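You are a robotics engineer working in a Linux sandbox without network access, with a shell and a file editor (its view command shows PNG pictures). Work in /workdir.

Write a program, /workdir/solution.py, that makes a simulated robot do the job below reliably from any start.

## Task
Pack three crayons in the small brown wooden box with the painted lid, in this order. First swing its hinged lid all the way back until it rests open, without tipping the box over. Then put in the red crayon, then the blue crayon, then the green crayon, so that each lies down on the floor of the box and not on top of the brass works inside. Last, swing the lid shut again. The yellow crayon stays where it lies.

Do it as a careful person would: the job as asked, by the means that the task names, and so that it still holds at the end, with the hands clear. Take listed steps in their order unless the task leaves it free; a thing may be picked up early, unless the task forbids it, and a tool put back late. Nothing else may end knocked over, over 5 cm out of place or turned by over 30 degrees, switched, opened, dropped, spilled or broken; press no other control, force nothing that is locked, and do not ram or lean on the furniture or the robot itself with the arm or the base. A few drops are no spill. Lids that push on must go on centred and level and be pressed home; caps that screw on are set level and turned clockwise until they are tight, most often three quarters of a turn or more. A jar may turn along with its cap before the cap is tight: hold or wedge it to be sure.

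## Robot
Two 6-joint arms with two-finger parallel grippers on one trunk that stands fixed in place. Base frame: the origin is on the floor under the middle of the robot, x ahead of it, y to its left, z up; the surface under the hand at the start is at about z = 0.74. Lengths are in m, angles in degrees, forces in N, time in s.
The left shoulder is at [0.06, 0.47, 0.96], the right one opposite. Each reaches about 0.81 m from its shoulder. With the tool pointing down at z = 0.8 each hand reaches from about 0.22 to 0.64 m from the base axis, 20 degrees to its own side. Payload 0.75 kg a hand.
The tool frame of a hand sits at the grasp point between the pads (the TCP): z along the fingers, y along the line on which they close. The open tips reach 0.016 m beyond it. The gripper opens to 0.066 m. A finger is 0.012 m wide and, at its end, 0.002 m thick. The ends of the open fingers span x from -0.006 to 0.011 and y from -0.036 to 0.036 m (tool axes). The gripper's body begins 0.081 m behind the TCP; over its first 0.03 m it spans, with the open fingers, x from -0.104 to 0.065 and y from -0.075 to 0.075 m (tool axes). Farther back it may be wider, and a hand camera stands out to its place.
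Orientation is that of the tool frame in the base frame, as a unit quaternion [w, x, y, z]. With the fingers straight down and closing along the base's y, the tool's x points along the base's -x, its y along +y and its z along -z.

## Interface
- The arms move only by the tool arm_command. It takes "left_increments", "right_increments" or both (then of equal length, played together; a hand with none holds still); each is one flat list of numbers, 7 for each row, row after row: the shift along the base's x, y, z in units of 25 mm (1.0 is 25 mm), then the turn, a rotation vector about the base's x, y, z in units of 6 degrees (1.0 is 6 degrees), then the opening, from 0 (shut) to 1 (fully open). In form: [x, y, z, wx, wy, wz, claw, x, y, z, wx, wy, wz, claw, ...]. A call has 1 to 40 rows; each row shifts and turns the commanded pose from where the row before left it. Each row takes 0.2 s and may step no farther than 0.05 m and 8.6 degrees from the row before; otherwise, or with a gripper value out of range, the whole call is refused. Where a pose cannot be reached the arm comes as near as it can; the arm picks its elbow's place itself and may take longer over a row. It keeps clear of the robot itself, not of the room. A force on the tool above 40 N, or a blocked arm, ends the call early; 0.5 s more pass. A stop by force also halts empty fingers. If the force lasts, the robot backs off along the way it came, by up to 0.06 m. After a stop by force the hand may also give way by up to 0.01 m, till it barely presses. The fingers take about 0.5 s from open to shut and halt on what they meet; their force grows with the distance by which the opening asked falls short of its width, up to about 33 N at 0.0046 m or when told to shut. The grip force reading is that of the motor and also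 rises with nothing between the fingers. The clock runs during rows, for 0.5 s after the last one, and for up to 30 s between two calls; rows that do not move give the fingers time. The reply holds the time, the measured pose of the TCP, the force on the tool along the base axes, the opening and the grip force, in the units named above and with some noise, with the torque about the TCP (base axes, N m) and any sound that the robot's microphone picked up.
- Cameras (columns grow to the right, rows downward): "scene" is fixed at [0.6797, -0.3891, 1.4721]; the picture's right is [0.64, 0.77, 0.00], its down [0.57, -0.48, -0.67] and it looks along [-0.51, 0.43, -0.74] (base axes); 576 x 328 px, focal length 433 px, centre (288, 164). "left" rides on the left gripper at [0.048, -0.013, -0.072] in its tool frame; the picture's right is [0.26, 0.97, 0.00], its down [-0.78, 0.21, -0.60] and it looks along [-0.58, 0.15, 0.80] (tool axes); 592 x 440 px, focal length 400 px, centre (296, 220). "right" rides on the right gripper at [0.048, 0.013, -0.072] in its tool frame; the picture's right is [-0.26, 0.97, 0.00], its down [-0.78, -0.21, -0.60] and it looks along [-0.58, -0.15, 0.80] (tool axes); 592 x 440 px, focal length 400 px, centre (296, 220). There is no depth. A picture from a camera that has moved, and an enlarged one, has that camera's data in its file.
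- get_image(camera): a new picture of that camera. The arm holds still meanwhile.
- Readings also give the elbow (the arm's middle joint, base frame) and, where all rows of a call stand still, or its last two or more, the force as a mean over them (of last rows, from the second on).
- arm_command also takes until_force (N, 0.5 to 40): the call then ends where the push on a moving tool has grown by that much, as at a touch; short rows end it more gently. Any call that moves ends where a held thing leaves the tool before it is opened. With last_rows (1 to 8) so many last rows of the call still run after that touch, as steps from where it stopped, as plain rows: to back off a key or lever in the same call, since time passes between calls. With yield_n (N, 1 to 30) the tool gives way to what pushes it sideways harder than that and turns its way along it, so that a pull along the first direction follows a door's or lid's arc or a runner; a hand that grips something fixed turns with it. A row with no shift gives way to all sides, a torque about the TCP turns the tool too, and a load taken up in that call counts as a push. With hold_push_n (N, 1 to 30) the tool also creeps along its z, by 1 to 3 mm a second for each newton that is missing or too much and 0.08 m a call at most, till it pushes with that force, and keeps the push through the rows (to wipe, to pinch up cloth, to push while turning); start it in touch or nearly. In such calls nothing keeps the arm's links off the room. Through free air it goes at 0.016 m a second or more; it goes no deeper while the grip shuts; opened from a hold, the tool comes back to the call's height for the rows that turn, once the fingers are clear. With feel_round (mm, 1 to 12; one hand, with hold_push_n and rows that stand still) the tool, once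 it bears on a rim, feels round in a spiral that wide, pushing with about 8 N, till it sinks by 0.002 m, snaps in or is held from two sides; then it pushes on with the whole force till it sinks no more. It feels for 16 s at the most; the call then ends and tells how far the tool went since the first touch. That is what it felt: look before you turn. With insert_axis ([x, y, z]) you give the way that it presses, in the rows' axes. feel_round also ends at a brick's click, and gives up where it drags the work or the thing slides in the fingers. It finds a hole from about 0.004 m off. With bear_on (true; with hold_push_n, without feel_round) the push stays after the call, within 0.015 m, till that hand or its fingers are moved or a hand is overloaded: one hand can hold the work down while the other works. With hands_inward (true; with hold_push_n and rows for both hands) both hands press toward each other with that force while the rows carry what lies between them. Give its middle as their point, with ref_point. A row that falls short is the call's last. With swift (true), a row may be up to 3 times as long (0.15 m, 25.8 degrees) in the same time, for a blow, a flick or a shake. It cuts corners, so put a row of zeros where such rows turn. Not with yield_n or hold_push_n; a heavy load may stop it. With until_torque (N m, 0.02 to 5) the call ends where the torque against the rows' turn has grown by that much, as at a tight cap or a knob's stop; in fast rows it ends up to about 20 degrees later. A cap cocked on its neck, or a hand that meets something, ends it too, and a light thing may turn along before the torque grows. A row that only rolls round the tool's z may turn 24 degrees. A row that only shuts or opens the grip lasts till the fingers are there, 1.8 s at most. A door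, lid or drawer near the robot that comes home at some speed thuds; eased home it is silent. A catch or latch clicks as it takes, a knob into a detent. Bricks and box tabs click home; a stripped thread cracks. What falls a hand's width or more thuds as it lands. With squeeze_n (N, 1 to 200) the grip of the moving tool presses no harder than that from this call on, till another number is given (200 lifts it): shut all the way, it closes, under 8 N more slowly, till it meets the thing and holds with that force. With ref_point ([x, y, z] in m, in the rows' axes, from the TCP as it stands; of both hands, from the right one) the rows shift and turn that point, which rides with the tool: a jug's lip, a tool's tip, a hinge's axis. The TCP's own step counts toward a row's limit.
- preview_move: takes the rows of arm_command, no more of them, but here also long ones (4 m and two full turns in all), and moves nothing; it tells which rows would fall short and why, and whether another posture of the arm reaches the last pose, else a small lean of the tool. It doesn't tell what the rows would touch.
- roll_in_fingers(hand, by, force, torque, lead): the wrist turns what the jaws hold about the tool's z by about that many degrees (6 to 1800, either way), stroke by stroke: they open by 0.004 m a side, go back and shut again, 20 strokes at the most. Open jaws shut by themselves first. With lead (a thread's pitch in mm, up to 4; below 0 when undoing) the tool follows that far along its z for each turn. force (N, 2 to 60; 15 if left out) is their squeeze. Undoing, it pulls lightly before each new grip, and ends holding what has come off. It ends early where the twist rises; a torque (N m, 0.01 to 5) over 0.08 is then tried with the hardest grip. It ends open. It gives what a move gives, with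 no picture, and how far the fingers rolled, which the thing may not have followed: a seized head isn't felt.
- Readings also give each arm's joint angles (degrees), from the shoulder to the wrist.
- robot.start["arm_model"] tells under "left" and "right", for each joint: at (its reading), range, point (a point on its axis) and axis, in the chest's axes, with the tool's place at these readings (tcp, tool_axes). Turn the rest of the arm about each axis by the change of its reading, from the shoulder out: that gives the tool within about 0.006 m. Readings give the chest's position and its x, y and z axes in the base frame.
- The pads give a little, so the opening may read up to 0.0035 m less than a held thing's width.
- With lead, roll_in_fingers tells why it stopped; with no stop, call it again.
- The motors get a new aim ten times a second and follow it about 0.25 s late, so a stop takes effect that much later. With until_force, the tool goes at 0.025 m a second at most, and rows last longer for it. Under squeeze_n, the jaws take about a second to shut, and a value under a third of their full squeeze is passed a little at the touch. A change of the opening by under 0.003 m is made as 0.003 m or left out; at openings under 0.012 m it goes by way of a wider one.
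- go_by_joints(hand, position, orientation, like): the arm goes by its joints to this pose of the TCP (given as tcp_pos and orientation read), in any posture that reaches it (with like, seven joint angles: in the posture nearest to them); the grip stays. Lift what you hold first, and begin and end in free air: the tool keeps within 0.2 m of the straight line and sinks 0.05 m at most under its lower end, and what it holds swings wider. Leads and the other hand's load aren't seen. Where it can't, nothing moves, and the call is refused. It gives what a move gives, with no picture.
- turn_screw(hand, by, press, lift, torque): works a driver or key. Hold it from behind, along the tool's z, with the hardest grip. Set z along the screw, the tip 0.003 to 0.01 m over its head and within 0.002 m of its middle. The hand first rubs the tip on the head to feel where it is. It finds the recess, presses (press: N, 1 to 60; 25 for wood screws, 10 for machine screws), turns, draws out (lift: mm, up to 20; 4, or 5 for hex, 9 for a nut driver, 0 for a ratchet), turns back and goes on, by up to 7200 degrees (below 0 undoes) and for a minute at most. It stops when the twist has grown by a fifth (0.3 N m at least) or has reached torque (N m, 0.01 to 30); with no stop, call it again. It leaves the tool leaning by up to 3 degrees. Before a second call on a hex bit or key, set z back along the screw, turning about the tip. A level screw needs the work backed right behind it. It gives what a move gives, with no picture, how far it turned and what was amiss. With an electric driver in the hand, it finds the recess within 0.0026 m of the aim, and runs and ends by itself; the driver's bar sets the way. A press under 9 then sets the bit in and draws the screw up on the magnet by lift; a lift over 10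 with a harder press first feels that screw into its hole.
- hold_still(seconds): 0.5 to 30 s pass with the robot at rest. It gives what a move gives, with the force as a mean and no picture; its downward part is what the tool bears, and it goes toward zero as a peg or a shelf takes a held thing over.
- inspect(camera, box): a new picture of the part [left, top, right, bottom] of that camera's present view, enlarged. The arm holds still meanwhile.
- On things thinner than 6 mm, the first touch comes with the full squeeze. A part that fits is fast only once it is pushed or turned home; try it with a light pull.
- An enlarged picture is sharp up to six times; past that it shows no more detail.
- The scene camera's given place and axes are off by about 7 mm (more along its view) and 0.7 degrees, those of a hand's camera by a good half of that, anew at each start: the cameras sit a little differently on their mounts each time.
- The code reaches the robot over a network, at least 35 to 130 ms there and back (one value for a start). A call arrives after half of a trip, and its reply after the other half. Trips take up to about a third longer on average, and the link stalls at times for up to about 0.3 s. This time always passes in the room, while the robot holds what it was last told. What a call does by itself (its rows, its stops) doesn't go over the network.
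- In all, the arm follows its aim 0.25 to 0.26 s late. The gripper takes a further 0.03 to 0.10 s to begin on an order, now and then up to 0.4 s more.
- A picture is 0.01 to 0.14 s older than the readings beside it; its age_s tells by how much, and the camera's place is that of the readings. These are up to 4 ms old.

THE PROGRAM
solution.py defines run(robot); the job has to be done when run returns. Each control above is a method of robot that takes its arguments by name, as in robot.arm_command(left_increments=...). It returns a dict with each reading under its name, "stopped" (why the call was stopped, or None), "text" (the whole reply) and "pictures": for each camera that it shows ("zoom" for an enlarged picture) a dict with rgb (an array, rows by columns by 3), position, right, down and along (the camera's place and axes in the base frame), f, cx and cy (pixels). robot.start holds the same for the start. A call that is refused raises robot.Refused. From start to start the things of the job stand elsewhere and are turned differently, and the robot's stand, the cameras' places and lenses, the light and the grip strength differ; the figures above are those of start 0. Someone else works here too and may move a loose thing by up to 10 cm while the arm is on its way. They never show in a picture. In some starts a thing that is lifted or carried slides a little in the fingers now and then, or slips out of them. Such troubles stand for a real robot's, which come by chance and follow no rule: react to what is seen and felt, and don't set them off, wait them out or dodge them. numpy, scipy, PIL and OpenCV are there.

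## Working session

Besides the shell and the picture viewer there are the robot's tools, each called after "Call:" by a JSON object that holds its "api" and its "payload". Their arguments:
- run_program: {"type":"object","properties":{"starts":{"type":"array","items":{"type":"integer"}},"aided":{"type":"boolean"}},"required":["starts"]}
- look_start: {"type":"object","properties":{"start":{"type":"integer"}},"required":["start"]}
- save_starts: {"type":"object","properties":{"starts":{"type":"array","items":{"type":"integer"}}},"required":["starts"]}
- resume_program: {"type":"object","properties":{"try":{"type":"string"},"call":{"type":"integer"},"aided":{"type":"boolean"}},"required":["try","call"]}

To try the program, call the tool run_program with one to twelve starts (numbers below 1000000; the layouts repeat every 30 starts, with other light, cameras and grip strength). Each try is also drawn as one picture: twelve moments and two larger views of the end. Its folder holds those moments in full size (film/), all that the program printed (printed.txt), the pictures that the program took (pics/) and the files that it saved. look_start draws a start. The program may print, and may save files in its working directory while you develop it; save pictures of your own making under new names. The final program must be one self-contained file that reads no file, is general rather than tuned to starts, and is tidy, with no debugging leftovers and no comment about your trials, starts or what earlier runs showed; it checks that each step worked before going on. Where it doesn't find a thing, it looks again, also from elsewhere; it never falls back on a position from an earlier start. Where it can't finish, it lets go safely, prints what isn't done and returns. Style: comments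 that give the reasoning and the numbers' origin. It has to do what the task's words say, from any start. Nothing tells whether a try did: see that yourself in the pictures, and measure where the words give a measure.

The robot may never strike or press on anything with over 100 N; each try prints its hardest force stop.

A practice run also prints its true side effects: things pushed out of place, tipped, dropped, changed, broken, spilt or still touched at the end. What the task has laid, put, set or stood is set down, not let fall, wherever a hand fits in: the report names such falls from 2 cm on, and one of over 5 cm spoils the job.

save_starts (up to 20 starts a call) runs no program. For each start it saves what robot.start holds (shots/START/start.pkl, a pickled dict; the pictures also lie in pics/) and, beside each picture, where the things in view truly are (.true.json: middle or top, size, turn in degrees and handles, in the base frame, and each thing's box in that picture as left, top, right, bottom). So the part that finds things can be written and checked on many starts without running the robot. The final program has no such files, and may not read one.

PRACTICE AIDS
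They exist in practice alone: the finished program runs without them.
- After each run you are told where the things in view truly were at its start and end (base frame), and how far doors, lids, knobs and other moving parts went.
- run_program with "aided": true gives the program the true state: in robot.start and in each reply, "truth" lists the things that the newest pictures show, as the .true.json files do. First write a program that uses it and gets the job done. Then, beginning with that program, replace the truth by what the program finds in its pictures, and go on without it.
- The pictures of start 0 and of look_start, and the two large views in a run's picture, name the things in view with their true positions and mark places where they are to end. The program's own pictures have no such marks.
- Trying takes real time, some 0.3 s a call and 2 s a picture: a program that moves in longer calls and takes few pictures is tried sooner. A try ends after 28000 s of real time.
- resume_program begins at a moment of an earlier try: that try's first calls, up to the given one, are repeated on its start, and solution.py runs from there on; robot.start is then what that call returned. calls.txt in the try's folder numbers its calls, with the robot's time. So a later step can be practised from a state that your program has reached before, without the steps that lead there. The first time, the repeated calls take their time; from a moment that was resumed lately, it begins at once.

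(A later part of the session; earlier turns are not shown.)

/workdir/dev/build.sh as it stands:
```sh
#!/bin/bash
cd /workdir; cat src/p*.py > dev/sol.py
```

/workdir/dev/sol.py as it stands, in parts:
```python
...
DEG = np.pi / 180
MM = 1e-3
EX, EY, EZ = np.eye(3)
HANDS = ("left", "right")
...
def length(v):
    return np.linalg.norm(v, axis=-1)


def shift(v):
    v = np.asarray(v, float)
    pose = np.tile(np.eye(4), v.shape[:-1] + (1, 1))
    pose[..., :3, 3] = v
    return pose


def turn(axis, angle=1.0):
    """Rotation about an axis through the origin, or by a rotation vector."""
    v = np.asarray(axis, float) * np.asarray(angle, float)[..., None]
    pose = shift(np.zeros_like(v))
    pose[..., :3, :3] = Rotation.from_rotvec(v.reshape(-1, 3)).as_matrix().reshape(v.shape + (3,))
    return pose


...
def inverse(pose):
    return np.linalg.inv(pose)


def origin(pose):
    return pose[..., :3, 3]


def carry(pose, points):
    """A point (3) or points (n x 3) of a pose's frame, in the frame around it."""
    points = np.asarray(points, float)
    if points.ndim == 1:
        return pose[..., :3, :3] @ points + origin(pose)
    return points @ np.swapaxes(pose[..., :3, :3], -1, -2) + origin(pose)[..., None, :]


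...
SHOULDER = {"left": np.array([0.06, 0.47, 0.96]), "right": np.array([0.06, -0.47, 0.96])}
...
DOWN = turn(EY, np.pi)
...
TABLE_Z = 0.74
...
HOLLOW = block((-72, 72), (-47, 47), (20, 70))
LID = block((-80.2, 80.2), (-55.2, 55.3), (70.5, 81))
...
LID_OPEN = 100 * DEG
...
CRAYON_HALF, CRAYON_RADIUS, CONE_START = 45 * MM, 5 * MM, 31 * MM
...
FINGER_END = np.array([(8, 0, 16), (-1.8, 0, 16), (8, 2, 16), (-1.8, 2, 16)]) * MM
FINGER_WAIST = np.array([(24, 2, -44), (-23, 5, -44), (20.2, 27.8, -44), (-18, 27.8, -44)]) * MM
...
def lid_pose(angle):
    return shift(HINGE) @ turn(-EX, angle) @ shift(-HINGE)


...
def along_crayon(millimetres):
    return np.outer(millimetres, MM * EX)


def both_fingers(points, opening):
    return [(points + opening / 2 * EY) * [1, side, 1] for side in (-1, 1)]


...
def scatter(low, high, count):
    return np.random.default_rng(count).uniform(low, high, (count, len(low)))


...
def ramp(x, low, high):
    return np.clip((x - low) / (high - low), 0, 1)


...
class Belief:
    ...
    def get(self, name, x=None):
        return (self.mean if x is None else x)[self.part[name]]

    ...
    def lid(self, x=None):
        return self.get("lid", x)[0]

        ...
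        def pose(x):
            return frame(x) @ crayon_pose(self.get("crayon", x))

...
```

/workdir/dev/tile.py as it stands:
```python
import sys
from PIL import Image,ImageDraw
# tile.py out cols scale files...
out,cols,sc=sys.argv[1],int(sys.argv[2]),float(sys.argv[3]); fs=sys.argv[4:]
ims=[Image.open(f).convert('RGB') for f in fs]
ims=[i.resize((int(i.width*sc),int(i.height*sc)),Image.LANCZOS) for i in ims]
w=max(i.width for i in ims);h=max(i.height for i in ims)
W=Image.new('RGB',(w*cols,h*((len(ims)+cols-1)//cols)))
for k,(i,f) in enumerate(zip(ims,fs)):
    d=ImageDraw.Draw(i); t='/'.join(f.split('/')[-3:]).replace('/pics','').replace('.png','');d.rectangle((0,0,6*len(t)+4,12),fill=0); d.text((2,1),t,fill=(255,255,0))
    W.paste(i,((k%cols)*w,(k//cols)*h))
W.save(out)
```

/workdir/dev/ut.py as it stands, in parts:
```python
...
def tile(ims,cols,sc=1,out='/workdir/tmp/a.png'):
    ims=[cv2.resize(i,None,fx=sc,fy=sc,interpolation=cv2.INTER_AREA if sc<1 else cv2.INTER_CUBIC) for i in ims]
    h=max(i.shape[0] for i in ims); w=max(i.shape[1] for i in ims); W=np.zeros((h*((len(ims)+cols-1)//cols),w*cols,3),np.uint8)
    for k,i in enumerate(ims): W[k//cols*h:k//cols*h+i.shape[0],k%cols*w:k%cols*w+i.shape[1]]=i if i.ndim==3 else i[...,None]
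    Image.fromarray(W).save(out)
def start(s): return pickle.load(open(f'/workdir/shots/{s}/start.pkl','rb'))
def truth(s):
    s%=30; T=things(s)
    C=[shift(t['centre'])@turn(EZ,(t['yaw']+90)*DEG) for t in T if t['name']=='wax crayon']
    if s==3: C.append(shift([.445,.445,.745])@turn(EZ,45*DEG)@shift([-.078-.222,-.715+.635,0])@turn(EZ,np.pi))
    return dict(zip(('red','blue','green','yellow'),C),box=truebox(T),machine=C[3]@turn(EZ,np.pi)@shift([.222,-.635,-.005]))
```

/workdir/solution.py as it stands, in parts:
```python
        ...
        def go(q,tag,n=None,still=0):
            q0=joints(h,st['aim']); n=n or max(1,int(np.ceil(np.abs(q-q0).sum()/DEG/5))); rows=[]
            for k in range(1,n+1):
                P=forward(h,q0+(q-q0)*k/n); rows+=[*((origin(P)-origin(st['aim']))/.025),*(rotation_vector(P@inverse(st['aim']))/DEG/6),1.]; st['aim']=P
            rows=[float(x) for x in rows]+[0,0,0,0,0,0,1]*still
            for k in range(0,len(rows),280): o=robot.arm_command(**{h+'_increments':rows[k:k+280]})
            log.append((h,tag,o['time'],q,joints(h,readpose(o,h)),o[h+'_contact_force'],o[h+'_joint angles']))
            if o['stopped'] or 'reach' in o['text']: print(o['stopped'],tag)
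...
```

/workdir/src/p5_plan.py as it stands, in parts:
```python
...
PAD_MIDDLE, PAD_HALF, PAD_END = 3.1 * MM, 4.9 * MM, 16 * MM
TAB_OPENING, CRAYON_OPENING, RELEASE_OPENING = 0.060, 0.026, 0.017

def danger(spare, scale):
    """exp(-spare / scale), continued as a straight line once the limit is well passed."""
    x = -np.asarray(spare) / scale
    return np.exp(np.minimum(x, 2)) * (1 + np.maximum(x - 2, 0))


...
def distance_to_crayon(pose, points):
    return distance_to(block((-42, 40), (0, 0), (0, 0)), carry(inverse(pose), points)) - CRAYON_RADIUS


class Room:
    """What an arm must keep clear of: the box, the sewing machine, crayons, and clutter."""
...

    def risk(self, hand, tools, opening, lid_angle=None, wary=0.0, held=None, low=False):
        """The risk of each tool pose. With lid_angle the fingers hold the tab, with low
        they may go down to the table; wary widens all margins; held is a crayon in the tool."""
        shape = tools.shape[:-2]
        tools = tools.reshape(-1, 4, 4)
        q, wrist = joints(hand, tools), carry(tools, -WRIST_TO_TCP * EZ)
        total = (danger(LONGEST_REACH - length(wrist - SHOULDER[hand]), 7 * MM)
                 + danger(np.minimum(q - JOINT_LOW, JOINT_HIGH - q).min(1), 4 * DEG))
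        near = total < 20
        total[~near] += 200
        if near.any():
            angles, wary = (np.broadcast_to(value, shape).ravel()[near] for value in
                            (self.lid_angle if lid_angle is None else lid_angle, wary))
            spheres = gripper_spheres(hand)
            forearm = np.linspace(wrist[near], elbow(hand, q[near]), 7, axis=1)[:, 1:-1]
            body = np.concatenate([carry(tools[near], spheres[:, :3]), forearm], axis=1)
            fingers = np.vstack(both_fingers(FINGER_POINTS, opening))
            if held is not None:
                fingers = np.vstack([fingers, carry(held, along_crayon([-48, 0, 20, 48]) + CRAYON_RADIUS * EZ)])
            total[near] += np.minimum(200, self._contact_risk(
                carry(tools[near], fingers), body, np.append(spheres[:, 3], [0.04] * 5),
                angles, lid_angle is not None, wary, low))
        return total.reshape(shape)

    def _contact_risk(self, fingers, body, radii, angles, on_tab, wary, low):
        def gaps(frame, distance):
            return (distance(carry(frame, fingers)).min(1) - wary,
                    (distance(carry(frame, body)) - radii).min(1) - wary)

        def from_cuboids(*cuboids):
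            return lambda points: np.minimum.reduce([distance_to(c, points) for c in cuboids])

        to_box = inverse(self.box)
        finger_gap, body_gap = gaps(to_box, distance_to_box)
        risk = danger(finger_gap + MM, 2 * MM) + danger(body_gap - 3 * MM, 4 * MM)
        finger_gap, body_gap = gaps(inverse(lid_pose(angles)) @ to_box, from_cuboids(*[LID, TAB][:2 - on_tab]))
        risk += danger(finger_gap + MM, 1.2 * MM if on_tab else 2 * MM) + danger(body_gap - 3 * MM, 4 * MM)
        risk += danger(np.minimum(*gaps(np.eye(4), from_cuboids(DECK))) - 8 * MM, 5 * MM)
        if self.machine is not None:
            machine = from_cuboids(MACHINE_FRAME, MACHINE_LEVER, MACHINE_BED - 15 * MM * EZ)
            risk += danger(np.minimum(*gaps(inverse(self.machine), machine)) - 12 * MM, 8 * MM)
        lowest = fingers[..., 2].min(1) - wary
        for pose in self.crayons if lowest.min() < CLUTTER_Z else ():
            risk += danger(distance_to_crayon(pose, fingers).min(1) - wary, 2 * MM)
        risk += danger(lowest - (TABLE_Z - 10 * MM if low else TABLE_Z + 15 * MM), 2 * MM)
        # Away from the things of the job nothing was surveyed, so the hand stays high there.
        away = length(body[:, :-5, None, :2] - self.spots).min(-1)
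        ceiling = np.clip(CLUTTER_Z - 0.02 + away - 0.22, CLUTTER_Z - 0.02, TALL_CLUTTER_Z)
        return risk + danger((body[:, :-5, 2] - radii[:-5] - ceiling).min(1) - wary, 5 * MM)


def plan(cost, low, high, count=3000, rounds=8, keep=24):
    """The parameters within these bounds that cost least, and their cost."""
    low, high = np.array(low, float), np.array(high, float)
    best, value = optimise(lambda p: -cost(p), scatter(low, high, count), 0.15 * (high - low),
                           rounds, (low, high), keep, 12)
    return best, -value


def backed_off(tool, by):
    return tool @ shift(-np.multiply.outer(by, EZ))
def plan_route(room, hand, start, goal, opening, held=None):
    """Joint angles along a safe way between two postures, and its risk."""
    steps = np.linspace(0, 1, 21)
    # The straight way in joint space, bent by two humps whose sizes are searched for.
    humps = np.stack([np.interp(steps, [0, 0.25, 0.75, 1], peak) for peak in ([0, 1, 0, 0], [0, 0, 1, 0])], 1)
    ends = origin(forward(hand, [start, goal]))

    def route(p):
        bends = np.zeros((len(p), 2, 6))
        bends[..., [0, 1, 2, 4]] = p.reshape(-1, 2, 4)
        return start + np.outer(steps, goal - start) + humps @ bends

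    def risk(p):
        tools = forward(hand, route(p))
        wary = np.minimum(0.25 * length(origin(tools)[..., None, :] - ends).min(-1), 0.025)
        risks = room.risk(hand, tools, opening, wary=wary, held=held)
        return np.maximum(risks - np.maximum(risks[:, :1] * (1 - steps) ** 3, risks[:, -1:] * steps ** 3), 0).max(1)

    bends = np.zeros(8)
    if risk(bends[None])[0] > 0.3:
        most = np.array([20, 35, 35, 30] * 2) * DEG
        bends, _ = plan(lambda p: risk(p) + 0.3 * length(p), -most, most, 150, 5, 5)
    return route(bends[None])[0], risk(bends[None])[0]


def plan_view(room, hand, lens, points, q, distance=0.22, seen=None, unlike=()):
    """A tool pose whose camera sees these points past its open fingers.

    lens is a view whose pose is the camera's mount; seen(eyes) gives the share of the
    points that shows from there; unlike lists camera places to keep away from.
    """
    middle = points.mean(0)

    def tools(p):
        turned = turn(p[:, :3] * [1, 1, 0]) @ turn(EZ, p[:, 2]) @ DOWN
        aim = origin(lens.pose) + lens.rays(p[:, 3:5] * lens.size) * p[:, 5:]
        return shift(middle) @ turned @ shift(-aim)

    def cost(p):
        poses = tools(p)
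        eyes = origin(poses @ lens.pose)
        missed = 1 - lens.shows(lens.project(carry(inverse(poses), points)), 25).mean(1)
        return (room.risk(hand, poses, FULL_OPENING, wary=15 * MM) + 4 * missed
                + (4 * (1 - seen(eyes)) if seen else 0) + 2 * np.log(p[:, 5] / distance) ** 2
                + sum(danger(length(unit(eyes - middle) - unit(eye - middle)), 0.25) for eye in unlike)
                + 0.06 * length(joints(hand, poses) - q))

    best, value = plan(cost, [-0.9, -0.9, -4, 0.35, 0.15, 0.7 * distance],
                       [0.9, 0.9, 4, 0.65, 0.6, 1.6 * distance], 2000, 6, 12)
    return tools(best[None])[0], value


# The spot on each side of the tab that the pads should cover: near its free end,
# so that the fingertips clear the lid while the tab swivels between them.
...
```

```bash
cd /workdir && python - <<'E'
s=open('src/p5_plan.py').read()
i=s.index("# The spot on each side of the tab")
s=s[:i]+'''def blend(p, start, end, angles):
    """Parameters at these lid angles, from those at the start (first half) and at the end."""
    part = np.clip((np.asarray(angles) - start) / (end - start), 0, 1)[..., None]
    first, last = np.split(p, 2, axis=-1)
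    return first * (1 - part) + last * part


def leaning(p):
    """The tool's attitude for a lean about x, a lean about y and a twist, from straight down."""
    return turn(EX, p[..., 0]) @ turn(EY, p[..., 1]) @ turn(EZ, p[..., 2]) @ DOWN


# The spot on each side of the tab that the pads should cover: near its free end,
# so that the fingertips clear the lid while the tab swivels between them.
TAB_SIDES = np.array([(-20, -64, 76.5), (20, -64, 76.5)]) * MM


def plan_pinch(room, hand, start, end):
    """How to raise the lid by its tab: the cost, and the tool in the box frame for lid angles."""
    angles = np.linspace(start, end, 4)

    def tools(p, at):
        p = blend(p, start, end, at)
        return (shift(carry(lid_pose(at), TAB_SIDES.mean(0))) @ leaning(p)
                @ shift(-p[..., 3:4] * EX - p[..., 4:5] * EZ))

    def cost(p):
        local = tools(p[:, None], angles)
        sides = carry(inverse(local) @ lid_pose(angles), TAB_SIDES)
        depth = PAD_END - sides[..., 2]
        on_pad = np.minimum(depth, PAD_HALF + 0.25 * depth - np.abs(sides[..., 0] - PAD_MIDDLE))
        askew = length((sides[..., 0, :] - sides[..., 1, :])[..., ::2]) / (20 * MM)
        poses = room.box @ local
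        ends = np.concatenate([poses[:, ::3], backed_off(poses[:, ::3], STAND_OFF)], axis=1)
        return ((room.risk(hand, poses, 0.042, angles, on_tab=True)
                 + danger(on_pad.min(-1) - MM, 1.5 * MM)).max(1)
                + 0.5 * room.risk(hand, ends, TAB_OPENING, np.tile(angles[::3], 2), on_tab=True).max(1)
                + (askew ** 2).mean(1) + 0.03 * (p[:, 0] ** 2 + p[:, 5] ** 2))

    options = []
    for twist in (-90 * DEG, 90 * DEG):
        low = [-75 * DEG, -35 * DEG, twist - 20 * DEG, 0, -3 * MM]
        high = [75 * DEG, 35 * DEG, twist + 20 * DEG, 6 * MM, 13 * MM]
        options.append(plan(cost, low * 2, high * 2, 1500, 10, 16))
    value, best = min(options, key=cost_of)
    print('   pinch',hand,round(value,2),(best*([1/DEG]*3+[1000]*2+[1/DEG]*3+[1000]*2)).round()) #DEV
    return value, lambda at: tools(best, at)


SHUT_FINGERS = np.vstack(both_fingers(np.linspace(FINGER_END, FINGER_WAIST, 21)[:14].reshape(-1, 3), 0))


def plan_push(room, hand, start, end):
    """How to push the lid round with shut fingers: the cost, and the tool in the box frame
    for lid angles and a gap between fingers and lid."""
    angles = np.linspace(start, end, 5)
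    face, side = (LID[1, 2], 1) if end < start else (LID[0, 2], -1)

    def sunk(local, rim):
        """How deep the fingers reach through the lid's face, not counting so wide a rim."""
        points = carry(local, SHUT_FINGERS)
        over = (np.abs(points[..., :2]) < LID[1, :2] - rim).all(-1)
        return np.where(over, side * (face - points[..., 2]), -0.05).max(-1)

    def on_lid(p, at):
        p = blend(p, start, end, at)
        return (shift(p[..., 3:4] * EX + p[..., 4:5] * EY + face * EZ) @ turn(EX, at) @ leaning(p)
                @ shift(-PAD_MIDDLE * EX - PAD_END * EZ))

    def tools(p, at, gap):
        local = on_lid(p, at)
        return lid_pose(at) @ shift(np.multiply.outer(side * (sunk(local, MM) + gap), EZ)) @ local

    def spread(p):
        """The twist and the place along the hinge at the end count from those at the start."""
        return p + np.hstack([0 * p[:, :5], p[:, :5] * [0, 0, 1, 1, 0]])

    def cost(p):
        each = spread(p)[:, None]
        local = on_lid(each, angles)
        # Where a finger's flank meets the lid's edge, it must not slope so that it rides over it.
        slope = (sunk(local, MM) - sunk(local, 11 * MM)) / (10 * MM)
        clear = room.box @ tools(each, angles[::4], PUSH_GAP)
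        ends = np.concatenate([clear, backed_off(clear, STAND_OFF)], axis=1)
        return ((room.risk(hand, room.box @ tools(each, angles, 6 * MM), 0, angles) + 0.5 * slope ** 4).max(1)
                + 0.5 * room.risk(hand, ends, 0, np.tile(angles[::4], 2), wary=3 * MM).max(1)
                + 0.05 * ((p[:, [0, 1, 5, 6, 7]] ** 2).sum(1) + (p[:, 3] / 0.05) ** 2)
                + 0.1 * ((p[:, 9] - p[:, 4]) / 0.02) ** 2 + 0.3 * ramp(np.abs(each[:, 0, 8]), 0.06, 0.08))

    high = np.array([75 * DEG, 70 * DEG, 4, 66 * MM, -25 * MM, 75 * DEG, 70 * DEG, 1, 5 * MM, -25 * MM])
    low = np.where(high < 0, -48 * MM, -high)
    value, best = plan(cost, low, high, 2500, 10, 16)
    print('   push',hand,round(value,2),(best*([1/DEG]*3+[1000]*2+[1/DEG]*3+[1000]*2)).round()) #DEV
    return value, lambda at, gap=0.0: tools(spread(best[None])[0], at, gap)
'''
s=s.replace('''    """The parameters within these bounds that cost least, and their cost."""''','''    """The least cost within these bounds, and the parameters that give it."""''')
s=s.replace('''    return best, -value


def backed_off''','''    return -value, best


def cost_of(option):
    return option[0]


def backed_off''')
s=s.replace("bends, _ = plan(","_, bends = plan(").replace("best, value = plan(cost, [-0.9","value, best = plan(cost, [-0.9").replace("return tools(best[None])[0], value","return value, tools(best[None])[0]")
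s=s.replace("return route(bends[None])[0], risk(bends[None])[0]","return risk(bends[None])[0], route(bends[None])[0]")
s=s.replace("TAB_OPENING, CRAYON_OPENING, RELEASE_OPENING = 0.060, 0.026, 0.017","TAB_OPENING, CRAYON_OPENING, RELEASE_OPENING = 0.060, 0.022, 0.017\nSTAND_OFF, PUSH_GAP = 0.035, 0.018")
s=s.replace("wary=0.0, held=None, low=False):","wary=0.0, held=None, low=False, on_tab=False):").replace("angles, lid_angle is not None, wary, low))","angles, on_tab, wary, low))").replace("With lid_angle the fingers hold the tab","With on_tab the fingers may touch the tab")
open('src/p5_plan.py','w').write(s)
E
dev/build.sh; cd dev; cat > t_plan.py <<'E'
from ut import *
for s in eval(sys.argv[1]):
    tr=truth(s); room=Room(tr['box'],0,tr['machine'],[tr[c] for c in('red','blue','green','yellow')]); t=time.time()
    print(s,[round(length((origin(tr['box'])-SHOULDER[h])[:2]),2).item() for h in HANDS])
    for f,a,b in ((plan_pinch,0,55),(plan_push,55,100),(plan_push,100,50),(plan_push,50,0)):
      for h in HANDS:
        if length((origin(tr['box'])-SHOULDER[h])[:2])<.76: print(a,b,end=''); f(room,h,a*DEG,b*DEG)
print(time.time()-t)
E
export OMP_NUM_THREADS=1; (python t_plan.py '[9,14,16,3]' > ../tmp/o1 &  python t_plan.py '[17,23,15,12]' > ../tmp/o2; wait); cat ../tmp/o1 ../tmp/o2
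```

```text
9 [0.72, 0.69]
0 55   pinch left 0.47 [30. -1. 90.  0.  8. 44. -0. 91.  0. 10.]
0 55   pinch right 2.78 [  4.  26.  77.   0.   7.  65.  22. 101.   5.   2.]
55 100   push left 0.59 [  51.  -36. -191.  -46.  -27.   75.  -22.  -23.    4.  -37.]
55 100   push right 0.12 [ 36.  27. -92.  19. -27.  35.  33.   3.  -4. -26.]
100 50   push left 362.49 [  75.   -3. -153.  -66.  -39.   72.   10.  -28.    4.  -33.]
100 50   push right 0.41 [ 17.  34.  76.  43. -33.  24.  24.  46.  -1. -32.]
50 0   push left 0.27 [ 50. -10.  96. -34. -40.  35. -22.  32.  -3. -36.]
50 0   push right 0.1 [ 10.  37. 207.  23. -35.   2.  32.  -1.   4. -40.]
14 [0.74, 0.65]
0 55   pinch left 339.31 [-74.  -9.  93.   4.  13. -67.   7.  99.   3.  10.]
0 55   pinch right 1.42 [  0. -19.  96.   0.   6. -20. -30. 103.   0.  -2.]
55 100   push left 4.77 [-67. -27. 189. -62. -45. -71. -49.  29.   4. -29.]
55 100   push right 0.24 [ 21. -25.  90. -23. -33.  14. -19.  18.  -5. -37.]
100 50   push left 0.14 [-20. -29. -64. -24. -30. -48.  -4.   6.   1. -29.]
100 50   push right 0.1 [-13. -43.  70. -25. -28.   6. -24.   6.   1. -32.]
50 0   push left 0.67 [-53. -29. 225. -61. -33. -59. -24. -53.   3. -25.]
50 0   push right 0.07 [  9. -26. -23. -16. -38.  -9. -26.  -4.  -3. -41.]
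16 [0.7, 0.69]
0 55   pinch left 7.45 [-35. -32. -82.   5.   5. -41. -18. -81.   1.  11.]
0 55   pinch right 1.92 [ 10. -18.  98.   3.   8.  41.  -3.  97.   1.  10.]
55 100   push left 0.27 [   6.  -65. -127.  -58.  -37.   13.  -35.   -4.   -2.  -36.]
55 100   push right 0.24 [ 42. -60.  69. -40. -25.  34. -39.  38.  -3. -25.]
100 50   push left 0.08 [-17. -18.  88. -18. -33. -20. -31.   1.  -2. -28.]
100 50   push right 1.23 [ 60. -56. 161. -66. -34.  75. -60. -26.   5. -27.]
50 0   push left 0.13 [-17. -24. 185. -41. -40. -29. -27.  10.   0. -37.]
50 0   push right 0.11 [  31.  -26. -197.  -31.  -38.   12.  -31.    4.   -0.  -34.]
3 [0.66, 0.86]
0 55   pinch left 1.36 [-20. -26. -84.   6.   3. -50. -12. -90.   4.   8.]
55 100   push left 0.13 [ 33. -46. -93. -37. -34.   6. -24.  11.  -2. -33.]
100 50   push left 0.06 [-17. -17. -83. -13. -28. -20. -22.  -4.   1. -25.]
50 0   push left 0.07 [ -7. -24.  25. -16. -27. -16. -28.   1.  -0. -27.]
13.286994934082031
17 [0.74, 0.67]
0 55   pinch left 172.64 [-74. -11. -88.   5.  13. -75. -26. -73.   1.   2.]
0 55   pinch right 4.41 [-18. -25. -87.   5.   6. -15. -27. -77.   3.   7.]
55 100   push left 9.38 [ -72.  -23. -200.  -66.  -32.  -34.    1.   49.    5.  -26.]
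55 100   push right 0.66 [  4. -20.  77. -34. -30. -15. -30.   7.   0. -25.]
100 50   push left 0.13 [-23. -23. -56.  -5. -27. -48. -20.   4.   3. -26.]
100 50   push right 0.1 [-18. -38.  87. -20. -35. -17. -29. -16.  -5. -33.]
50 0   push left 0.84 [-43.  -3. 221. -40. -32. -62.   9.  52.  -1. -26.]
50 0   push right 0.1 [ -7. -28. 136. -21. -37. -27. -29.   2.  -3. -34.]
23 [0.67, 0.69]
0 55   pinch left 3.44 [-46.  -2. -92.   5.  12. -53.   0. -81.   1.  -1.]
0 55   pinch right 3.48 [ 11. -34. 106.   2.   2. -14. -35. 106.   2.  -2.]
55 100   push left 2.93 [-62. -46. 179. -57. -29. -36. -44. -17.  -3. -30.]
55 100   push right 0.2 [ 25. -34.  76. -45. -28.   4. -34.  -9.  -3. -30.]
100 50   push left 0.06 [ -25.   -1. -189.   -3.  -30.  -32.  -10.   -5.    2.  -31.]
100 50   push right 0.13 [-19. -48.  75. -26. -41.  15. -35. -15.   4. -36.]
50 0   push left 0.12 [ -32.  -20. -125.   -2.  -27.  -41.   -3.  -11.    3.  -25.]
50 0   push right 0.09 [-12. -37. -45. -27. -46.  -3. -33. -10.  -1. -44.]
15 [0.71, 0.7]
0 55   pinch left 0.45 [55. -0. 90.  3. 13. 75.  5. 93.  5. 11.]
0 55   pinch right 7.29 [-37.  32. -98.   6.   5. -43.  14. -99.   3.   9.]
55 100   push left 0.21 [ 31.  28.  80.  18. -35.  42.  45.   4.   5. -39.]
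55 100   push right 0.3 [  8.  68. -56.  55. -26.   2.  36. -53.   2. -33.]
100 50   push left 2.12 [ 75.  56.   6.  66. -33.  43.  65. -54.   5. -32.]
100 50   push right 0.49 [ 19.  69.  61.  62. -39.  -7.  24. -37.  -1. -43.]
50 0   push left 0.13 [  30.   42. -162.   37.  -34.   22.   16.   -8.    4.  -37.]
50 0   push right 0.14 [ -9.  33. 176.  34. -36. -17.  42.   8.   5. -32.]
12 [0.66, 0.7]
0 55   pinch left 1.75 [-16.  27. -97.   5.   3. -38.  20. -97.   4.  -3.]
0 55   pinch right 7.71 [-51.  -7. -90.   6.  13. -44. -10. -87.   4.  -3.]
55 100   push left 0.16 [ 32.  52. -81.  35. -34.   8.  33. -28.  -3. -40.]
55 100   push right 6.79 [ -41.  -21. -118.  -43.  -42.  -39.   12.   28.    4.  -33.]
100 50   push left 0.06 [-16.  20.  83.   9. -36. -16.  26. -13.  -3. -39.]
100 50   push right 0.07 [ -24.    2. -177.    2.  -30.  -37.  -12.  -11.    2.  -31.]
50 0   push left 0.08 [  8.  28. -31.  22. -27.  -7.  31.  -2.  -4. -27.]
50 0   push right 0.2 [ -33.    3. -192.  -32.  -36.  -50.    1.   26.    3.  -33.]
25.34188747406006
```

```bash
cd /workdir && python - <<'E'
s=open('src/p5_plan.py').read()
i=s.index("def plan(cost"); j=s.index("def cost_of")
s=s[:i]+'''def plan(cost, low, high, count=1500, rounds=50, size=48):
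    """The least cost within these bounds and its parameters, by differential evolution."""
    rng = np.random.default_rng(count)
    crowd = scatter(low, high, count)
    values = cost(crowd)
    for _ in range(rounds):
        order = np.argsort(values)[:size]
        crowd, values = crowd[order], values[order]
        good, a, b = (crowd[rng.integers(among, size=size)] for among in (size // 5, size, size))
        young = crowd + rng.uniform(0.4, 0.9, (size, 1)) * (good - crowd + a - b)
        young = np.clip(np.where(rng.random(crowd.shape) < 0.85, young, crowd), low, high)
        tried = cost(young)
        crowd, values = np.where((tried < values)[:, None], young, crowd), np.minimum(tried, values)
    return values.min(), crowd[values.argmin()]


'''+s[j:]
s=s.replace("low * 2, high * 2, 1500, 10, 16","low * 2, high * 2").replace("plan(cost, low, high, 2500, 10, 16)","plan(cost, low, high)").replace("150, 5, 5)","100, 12, 20)").replace("2000, 6, 12)","2000, 25)")
open('src/p5_plan.py','w').write(s)
E
dev/build.sh; cd dev; cat > t_plan.py <<'E'
from ut import *
for s,hs in eval(sys.argv[1]):
    tr=truth(s); room=Room(tr['box'],0,tr['machine'],[tr[c] for c in('red','blue','green','yellow')]); t=time.time()
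    print(s,[round(length((origin(tr['box'])-SHOULDER[h])[:2]),2).item() for h in HANDS])
    for f,a,b in ((plan_pinch,0,25),(plan_pinch,0,40),(plan_pinch,0,55),(plan_push,25,60),(plan_push,40,100)):
      for h in HANDS:
        if h[0] in hs: print(a,b,end=''); f(room,h,a*DEG,b*DEG)
print(time.time()-t)
E
export OMP_NUM_THREADS=1; (python t_plan.py '[(14,"r"),(16,"r"),(3,"l")]' > ../tmp/o1 &  python t_plan.py '[(17,"r"),(23,"lr"),(12,"l")]' > ../tmp/o2; wait); cat ../tmp/o1 ../tmp/o2
```

```text
14 [0.74, 0.65]
0 25   pinch right 0.93 [ -6. -20. -84.   6.   4.   1. -19. -85.   6.   4.]
0 40   pinch right 1.02 [ -6. -20. -85.   6.   5.  -7. -22. -83.   6.   1.]
0 55   pinch right 1.15 [ -7. -20. -84.   6.   4. -12. -27. -79.   6.   2.]
25 60   push right 1.51 [-41. -61. -18. -65. -48. -75. -69.  26.   4. -32.]
40 100   push right 0.78 [ -35.  -60. -174.  -50.  -28.  -23.  -59.   11.   -1.  -29.]
16 [0.7, 0.69]
0 25   pinch right 1.11 [  9. -20.  96.   0.   5.  18. -15.  96.   0.   7.]
0 40   pinch right 1.45 [  9. -19.  96.   1.   5.  25. -13. 103.   2.   7.]
0 55   pinch right 1.46 [  7. -18.  96.   0.   7.  40.  -3.  93.   1.  13.]
25 60   push right 0.35 [  36.  -60. -191.  -55.  -47.   20.  -60.   -2.   -0.  -39.]
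40 100   push right 0.25 [ 40. -59. 174. -48. -38.  37. -42.  12.  -2. -37.]
3 [0.66, 0.86]
0 25   pinch left 1.36 [-15. -30. -82.   6.   1. -41. -15. -87.   6.   6.]
0 40   pinch left 1.29 [-15. -30. -82.   6.   1. -51. -11. -87.   6.   7.]
0 55   pinch left 1.23 [-15. -30. -82.   6.   1. -56.  -9. -88.   6.   7.]
25 60   push left 0.44 [ 49. -59.  75. -64. -40.  39. -36. -23.   4. -33.]
40 100   push left 0.2 [ 36. -58. -92. -47. -31.  13. -23.  10.   2. -29.]
20.532901525497437
17 [0.74, 0.67]
0 25   pinch right 2.72 [-26. -26. -84.   6.   4. -19. -23. -86.   6.   3.]
0 40   pinch right 2.77 [-27. -26. -84.   6.   4. -14. -25. -85.   5.   3.]
0 55   pinch right 2.8 [-27. -25. -84.   6.   4. -22. -27. -87.   6.   3.]
25 60   push right 8.82 [-33. -53. -28. -41. -25. -68. -59.  -9.  -1. -33.]
40 100   push right 1.3 [ -44.  -56. -175.  -66.  -30.  -46.  -66.   24.    1.  -32.]
23 [0.67, 0.69]
0 25   pinch left 2.05 [-47.  -0. -90.   6.  11. -42.  -1. -89.   5.   6.]
0 25   pinch right 1.71 [ -6. -31. -81.   6.   0.   1. -30. -82.   6.   1.]
0 40   pinch left 2.06 [-47.  -0. -90.   6.  11. -45.  -0. -89.   6.   4.]
0 40   pinch right 1.79 [ -5. -31. -81.   6.   0.  -2. -32. -79.   6.   1.]
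0 55   pinch left 2.04 [-48.  -0. -90.   6.  11. -33.  -1. -91.   4.   7.]
0 55   pinch right 1.95 [ -3. -30. -81.   6.   2.   6. -33. -74.   6.   1.]
25 60   push left 9.97 [ -44.  -25. -222.  -29.  -25.  -61.  -32.   37.    3.  -29.]
25 60   push right 0.66 [ 46. -54. 163. -59. -38.  55. -40.  35.   3. -35.]
40 100   push left 3.09 [ -64.  -38. -186.  -59.  -35.  -62.  -70.   11.    5.  -33.]
40 100   push right 0.35 [ 38. -50. 229. -62. -25.  21. -28.  20.   2. -25.]
12 [0.66, 0.7]
0 25   pinch left 1.35 [-15.  30. -98.   6.   1. -41.  16. -93.   6.   6.]
0 40   pinch left 1.31 [-15.  30. -98.   6.   1. -46.  13. -91.   6.   5.]
0 55   pinch left 1.26 [-19.  27. -97.   6.   3. -58.   8. -92.   5.   9.]
25 60   push left 0.43 [ 28.  61. 195.  59. -48.  69.  58.   5.  -2. -39.]
40 100   push left 0.22 [ 38.  56. -82.  39. -41.  19.  37.  -3.   3. -36.]
19.361912965774536
```

```bash
cd /workdir && ls runs/009_start11/pics runs/008_start11/pics runs/007_start11/pics | grep -v json | tr '\n' ' '; python dev/tile.py tmp/a.png 4 0.75 $(ls runs/009_start11/pics/*.png | sed -n '5p;7,9p;11p;13,14p;16p') $(ls runs/007_start11/pics/*.png | sed -n '2,5p')
```

```text
runs/007_start11/pics: 039_scene.png 040_zoom.png 042_left.png 044_left.png 047_left.png 049_left.png 051_left.png 054_left.png 056_left.png 059_zoom.png  runs/008_start11/pics: 021_zoom.png 023_scene.png 025_zoom.png 027_zoom.png 029_zoom.png 032_zoom.png  runs/009_start11/pics: 040_scene.png 043_left.png 046_left.png 048_left.png 049_zoom.png 055_left.png 056_zoom.png 058_left.png 059_zoom.png 061_scene.png 063_left.png 068_left.png 071_zoom.png 072_scene.png 075_left.png 078_left.png 081_left.png 082_zoom.png 087_left.png 088_zoom.png 090_left.png 091_zoom.png 093_scene.png 095_left.png 100_left.png 103_zoom.png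 104_scene.png 107_left.png 109_left.png 112_left.png 113_zoom.png 118_left.png 119_zoom.png 122_left.png 123_zoom.png 124_scene.png 126_left.png 131_left.png 133_zoom.png 134_scene.png 
```

View /workdir/tmp/a.png

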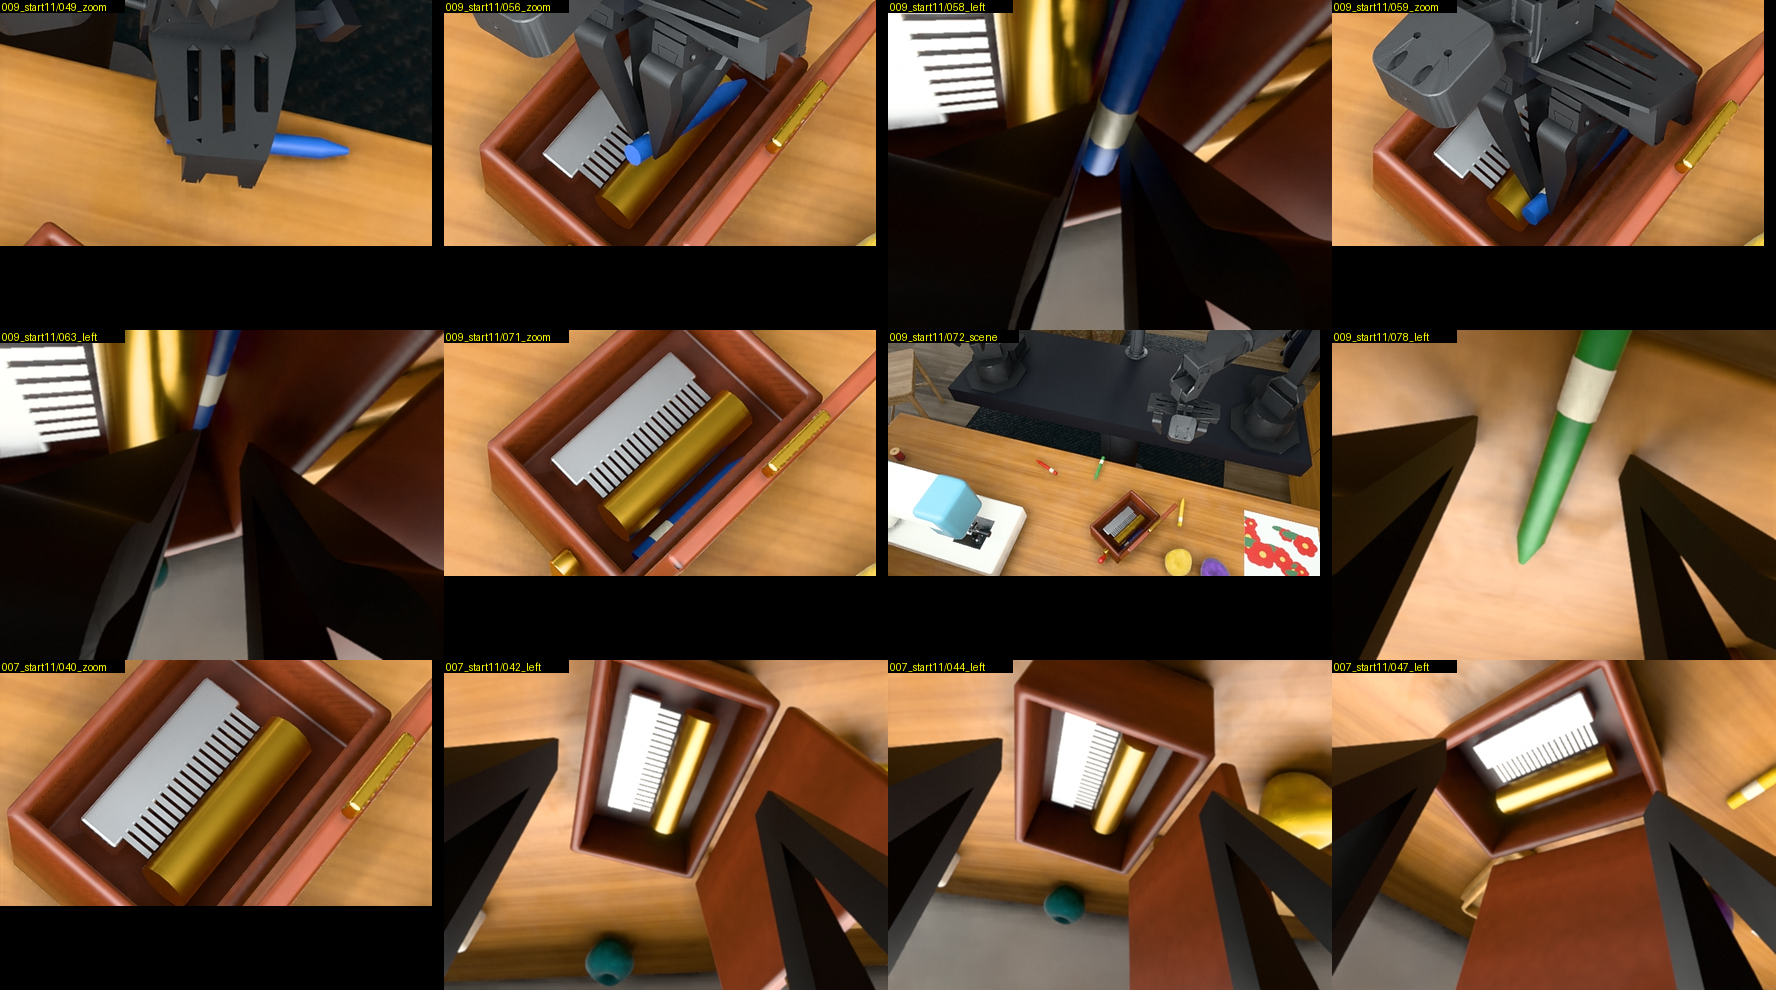

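```bash
cd /workdir && cat >> src/p5_plan.py <<'E'


# The four strips of floor around the works: their middles, and the way in from the wall.
# The front one is 13 mm wide, the rear one 17 mm, those at the ends 22 mm but only 94 mm long.
SLOTS = {"front": (np.array([0, -40.5, 21.5]) * MM, EY), "rear": (np.array([0, 37.5, 21.5]) * MM, -EY),
         "crank end": (np.array([61, 0, 21.5]) * MM, -EX), "far end": (np.array([-61, 0, 21.5]) * MM, EX)}

# The fingers fit into none of them, so the crayon goes in aslant till its point rests on
# the floor, and only then is let go. The point's way there: back, in from the wall, and up.
WAY_IN = np.array([(20, 8, 75), (12, 3, 25), (8, 0, 12), (4, 0, 2), (0, 0, 0)]) * MM

# A hold: which way round, the crayon's pitch between the pads, and where along it they sit.
HOLD_LOW, HOLD_HIGH = [-1, -42 * DEG, -34 * MM], [1, 42 * DEG, -8 * MM]
# An entry: which way along the strip, the slope, the roll about the crayon, how far the point goes.
ENTRY_LOW, ENTRY_HIGH = [-1, 24 * DEG, -50 * DEG, 28 * MM], [1, 42 * DEG, 50 * DEG, 64 * MM]


def either_way(p):
    return np.where(p > 0, 1.0, -1.0)


def held_crayon(hold):
    """The crayon in the tool frame; its axis is 4.5 mm up from the fingertips' lowest corner."""
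    way, pitch, spot = np.moveaxis(hold, -1, 0)
    depth = (4.5 * MM - PAD_HALF * np.abs(np.sin(pitch))) / np.cos(pitch)
    return (shift(PAD_MIDDLE * EX + np.multiply.outer(PAD_END - depth, EZ)) @ turn(EZ, np.pi * (way > 0))
            @ turn(EY, -pitch) @ shift(-np.multiply.outer(spot, EX)))


def gripping(crayon, held, roll):
    """The tool pose that has the crayon in this pose."""
    return crayon @ turn(EX, np.pi + roll) @ inverse(held)


def way_in(slot, entry):
    """The crayon's poses (box frame) along WAY_IN."""
    middle, inward = SLOTS[slot]
    way, slope, _, point = np.moveaxis(entry[..., None, :], -1, 0)
    along = either_way(way)[..., None] * np.cross(EZ, inward)
    if inward[0]:
        point = 0 * point + HOLLOW[1, 1] + MM / 2   # the blunt end clears only if the point is at the wall
    points = middle + along * (point - WAY_IN[:, 0])[..., None] + WAY_IN[:, 1:] @ [inward, EZ]
    return (shift(points) @ turn(EZ, np.arctan2(along[..., 1], along[..., 0])) @ turn(EY, slope)
            @ shift(-CRAYON_HALF * EX))


def entry_cost(room, hand, slot, held, entry):
    crayons = room.box @ way_in(slot, entry)[:, [0, 1, -1]]
    tools = gripping(crayons, held[..., None, :, :], entry[:, 2:3])
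    lying = carry(crayons[:, -1], along_crayon(np.linspace(-55, 45, 12))) * [1, 1, 0]
    lying[..., 2] = TABLE_Z + HOLLOW[0, 2] + CRAYON_RADIUS
    crowding = sum(danger(distance_to_crayon(other, lying).min(1) - CRAYON_RADIUS, 2 * MM)
                   for other in room.crayons)
    return (room.risk(hand, tools, RELEASE_OPENING).max(1) + crowding
            + ((entry[:, 1] - 24 * DEG) / (25 * DEG)) ** 2 + ((entry[:, 3] - 46 * MM) / (30 * MM)) ** 2
            + (0.1 + danger(entry[:, 1] - 23 * DEG, DEG) if SLOTS[slot][1][0] else 0))


def grasp_cost(room, hand, crayon, hold, roll):
    """The cost of taking a crayon from this pose, or of laying it there."""
    tools = gripping(crayon, held_crayon(hold), roll)
    way = np.stack([tools, backed_off(tools, STAND_OFF)], axis=1)
    return (room.risk(hand, way, CRAYON_OPENING, low=True).max(1)
            + 0.3 * (roll / (15 * DEG)) ** 2 + 0.3 * hold[:, 1] ** 2 + 0.1 * ((hold[:, 2] + 0.022) / 0.02) ** 2)


def plan_packing(room, hand, slot, crayon=None):
    """The cost of bringing a crayon into a slot with one hand, the hold, and the roll of the
    grasp. Without a crayon it is the cost for one that lies just right."""
    def cost(p):
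        total = entry_cost(room, hand, slot, held_crayon(p[:, :3]), p[:, 4:])
        return total + (0.6 * p[:, 1] ** 2 if crayon is None else grasp_cost(room, hand, crayon, p[:, :3], p[:, 3]))

    value, best = plan(cost, [*HOLD_LOW, -25 * DEG, *ENTRY_LOW], [*HOLD_HIGH, 25 * DEG, *ENTRY_HIGH], 1200, 35, 40)
    plan_packing.last=best #DEV
    return value, best[:3], best[3]


def plan_entry(room, hand, slot, held):
    """The cost of the best way into a slot for a crayon held like this, and that entry."""
    return plan(lambda p: entry_cost(room, hand, slot, held, p), ENTRY_LOW, ENTRY_HIGH, 400, 20, 30)
E
sed -i 's/ceiling = np.clip(CLUTTER_Z - 0.02 + away - 0.22, CLUTTER_Z - 0.02, TALL_CLUTTER_Z)/ceiling = np.clip(CLUTTER_Z + away - 0.22, CLUTTER_Z, TALL_CLUTTER_Z)/' src/p5_plan.py
dev/build.sh; cd dev; cat > t_pack.py <<'E'
from ut import *
for s in eval(sys.argv[1]):
    tr=truth(s); room=Room(tr['box'],LID_OPEN,tr['machine'],[tr[c] for c in('yellow',)],[tr[c] for c in('red','blue','green')]); t=time.time()
    for c in (None,'red','blue','green'):
      o=f'{s:2d} {str(c):5s}'
      for h in HANDS:
        if length((origin(tr['box'])-SHOULDER[h])[:2])<.8 and (c is None or length((origin(tr[c])-SHOULDER[h])[:2])<.75):
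            o+=' | '+h[0]
            for sl in SLOTS:
                v,hold,roll=plan_packing(room,h,sl,tr.get(c)); b=plan_packing.last
                o+=f' {sl[:2]} {min(v,99):5.2f}'+(f'({b[1]/DEG:.0f},{b[2]/MM:.0f},{b[5]/DEG:.0f},{b[6]/DEG:.0f})' if v<1.5 and c is None else '')
      print(o)
print(time.time()-t)
E
export OMP_NUM_THREADS=1; (python t_pack.py '[0,9,14,16,3]' > ../tmp/o1 &  python t_pack.py '[17,23,15,12,25]' > ../tmp/o2; wait); cat ../tmp/o1 ../tmp/o2
```

```text
 0 None  | l fr  0.83(26,-34,42,17) re  0.63(37,-34,36,50) cr  0.57(31,-34,34,-50) fa  0.90(27,-34,41,-7) | r fr  1.21(42,-34,42,11) re  0.52(27,-34,36,43) cr  0.72(8,-34,40,34) fa  0.73(4,-34,41,-34)
 0 red   | l fr 76.83 re 89.97 cr 99.00 fa 71.28 | r fr  1.66 re  0.61 cr  0.78 fa  0.78
 0 blue  | l fr  1.00 re  0.67 cr  0.66 fa  0.99 | r fr 84.95 re 99.00 cr 99.00 fa 87.52
 0 green | l fr  1.06 re  0.69 cr  0.68 fa  1.01 | r fr  3.15 re  3.19 cr  1.70 fa  1.45
 9 None  | l fr  1.56 re  1.86 cr  1.20(-11,-34,42,25) fa  1.11(-9,-34,42,-8) | r fr  1.74 re  0.93(2,-34,42,31) cr  0.98(16,-34,42,-16) fa  1.41(6,-34,42,-50)
 9 red   | l fr 99.00 re 99.00 cr 99.00 fa 99.00 | r fr  1.79 re  1.02 cr  1.05 fa  1.46
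 9 blue  | l fr  1.68 re  1.98 cr  1.30 fa  1.18 | r fr  4.42 re  4.62 cr  3.28 fa  4.12
 9 green | l fr  1.81 re  2.08 cr  1.30 fa  1.19 | r fr  1.75 re  1.01 cr  1.20 fa  1.63
14 None  | l fr 76.29 re 20.25 cr 36.18 fa 12.46 | r fr  1.02(11,-34,42,15) re  0.75(9,-34,42,-28) cr  0.58(22,-34,34,-50) fa  1.08(30,-34,42,-27)
14 red   | r fr  1.45 re  1.16 cr  1.15 fa  1.98
14 blue  | l fr 78.30 re 19.45 cr 37.63 fa 13.38 | r fr  6.23 re  5.91 cr 12.78 fa  9.01
14 green | l fr 75.67 re 18.71 cr 39.42 fa 13.61 | r fr  1.16 re  0.83 cr  0.81 fa  1.76
16 None  | l fr  1.39(-9,-34,42,17) re  3.60 cr  5.25 fa  1.16(26,-34,42,-27) | r fr  2.23 re  0.81(5,-34,42,-35) cr  1.21(3,-34,42,40) fa  0.97(12,-34,42,13)
16 red   | l fr 99.00 re 54.26 cr 88.65 fa 25.80 | r fr  2.18 re  0.94 cr  2.08 fa  1.34
16 blue  | l fr  1.52 re  4.00 cr  5.28 fa  1.67 | r fr 25.82 re 21.86 cr 33.10 fa 22.80
16 green | l fr  1.51 re  3.77 cr 10.62 fa  2.79 | r fr  2.19 re  0.86 cr  1.26 fa  1.04
 3 None  | l fr  3.16 re  1.08(-2,-34,42,-24) cr  0.66(17,-34,34,-50) fa  1.03(25,-34,42,22)
 3 red  
 3 blue  | l fr  1.11 re  1.13 cr  0.81 fa  1.46
 3 green | l fr  2.16 re  2.41 cr  1.83 fa  2.62
9.392502069473267
17 None  | l fr 99.00 re 25.14 cr 28.35 fa 26.03 | r fr  1.19(8,-34,42,17) re  1.83 cr  0.95(19,-34,34,-50) fa  1.14(29,-34,42,-26)
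17 red   | l fr 99.00 re 19.67 cr 33.23 fa 25.46 | r fr  1.27 re  1.97 cr  1.66 fa  1.77
17 blue  | l fr 99.00 re 25.24 cr 33.46 fa 25.76 | r fr  5.13 re  4.11 cr 35.63 fa  8.89
17 green | l fr 99.00 re 24.98 cr 34.21 fa 25.84 | r fr  1.32 re  2.08 cr  1.74 fa  1.79
23 None  | l fr 10.17 re 24.65 cr 19.11 fa  4.23 | r fr  1.27(4,-34,42,15) re  0.84(-5,-34,42,-30) cr  1.29(11,-34,38,50) fa  0.99(17,-34,42,16)
23 red   | l fr 12.72 re 18.85 cr 22.18 fa  6.89 | r fr  1.33 re  0.96 cr  1.44 fa  1.32
23 blue  | l fr 10.45 re 24.73 cr 18.85 fa  4.95 | r fr 20.94 re 10.91 cr  6.34 fa  4.31
23 green | l fr 10.62 re 24.75 cr 20.22 fa  4.95 | r fr  1.91 re  1.54 cr  1.97 fa  2.01
15 None  | l fr  1.54 re  0.89(5,-34,41,44) cr  1.15(1,-33,42,-5) fa  1.46(-4,-34,42,-34) | r fr  1.42(-10,-34,42,-17) re  3.96 cr  1.74 fa  6.88
15 red   | l fr  2.22 re  1.24 cr  1.24 fa  1.70 | r fr  1.52 re  4.15 cr  1.87 fa  7.13
15 blue  | l fr  1.80 re  1.02 cr  1.14 fa  1.58 | r fr  7.39 re 13.90 cr 31.43 fa 98.94
15 green | l fr  1.84 re  0.93 cr  1.04 fa  1.52 | r fr  2.39 re  4.78 cr  7.52 fa 50.48
12 None  | l fr  1.04(12,-34,42,-16) re  0.94(-7,-34,42,26) cr  1.02(25,-34,42,-22) fa  0.80(20,-34,34,50) | r fr 14.44 re 25.70 cr 30.24 fa 12.05
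12 red   | l fr  5.72 re  4.45 cr  5.46 fa 27.08 | r fr 32.25 re 29.59 cr 36.10 fa 33.21
12 blue  | l fr  2.20 re  1.30 cr  2.75 fa 10.12
12 green | l fr  1.11 re  1.01 cr  1.27 fa  0.99 | r fr 25.58 re 28.70 cr 32.01 fa 23.30
25 None  | l fr  0.99(12,-34,42,-16) re  0.73(7,-34,42,31) cr  0.96(14,-34,42,-14) fa  0.58(23,-34,34,49) | r fr 99.00 re 21.91 cr 27.64 fa 36.68
25 red   | l fr  6.39 re 12.41 cr  6.26 fa  6.18 | r fr 99.00 re 25.07 cr 27.24 fa 36.77
25 blue  | l fr  1.19 re  0.81 cr  1.10 fa  0.86 | r fr 99.00 re 44.67 cr 99.00 fa 99.00
25 green | l fr  1.76 re  0.77 cr  1.01 fa  0.74 | r fr 99.00 re 32.32 cr 99.00 fa 99.00
23.54780912399292
```

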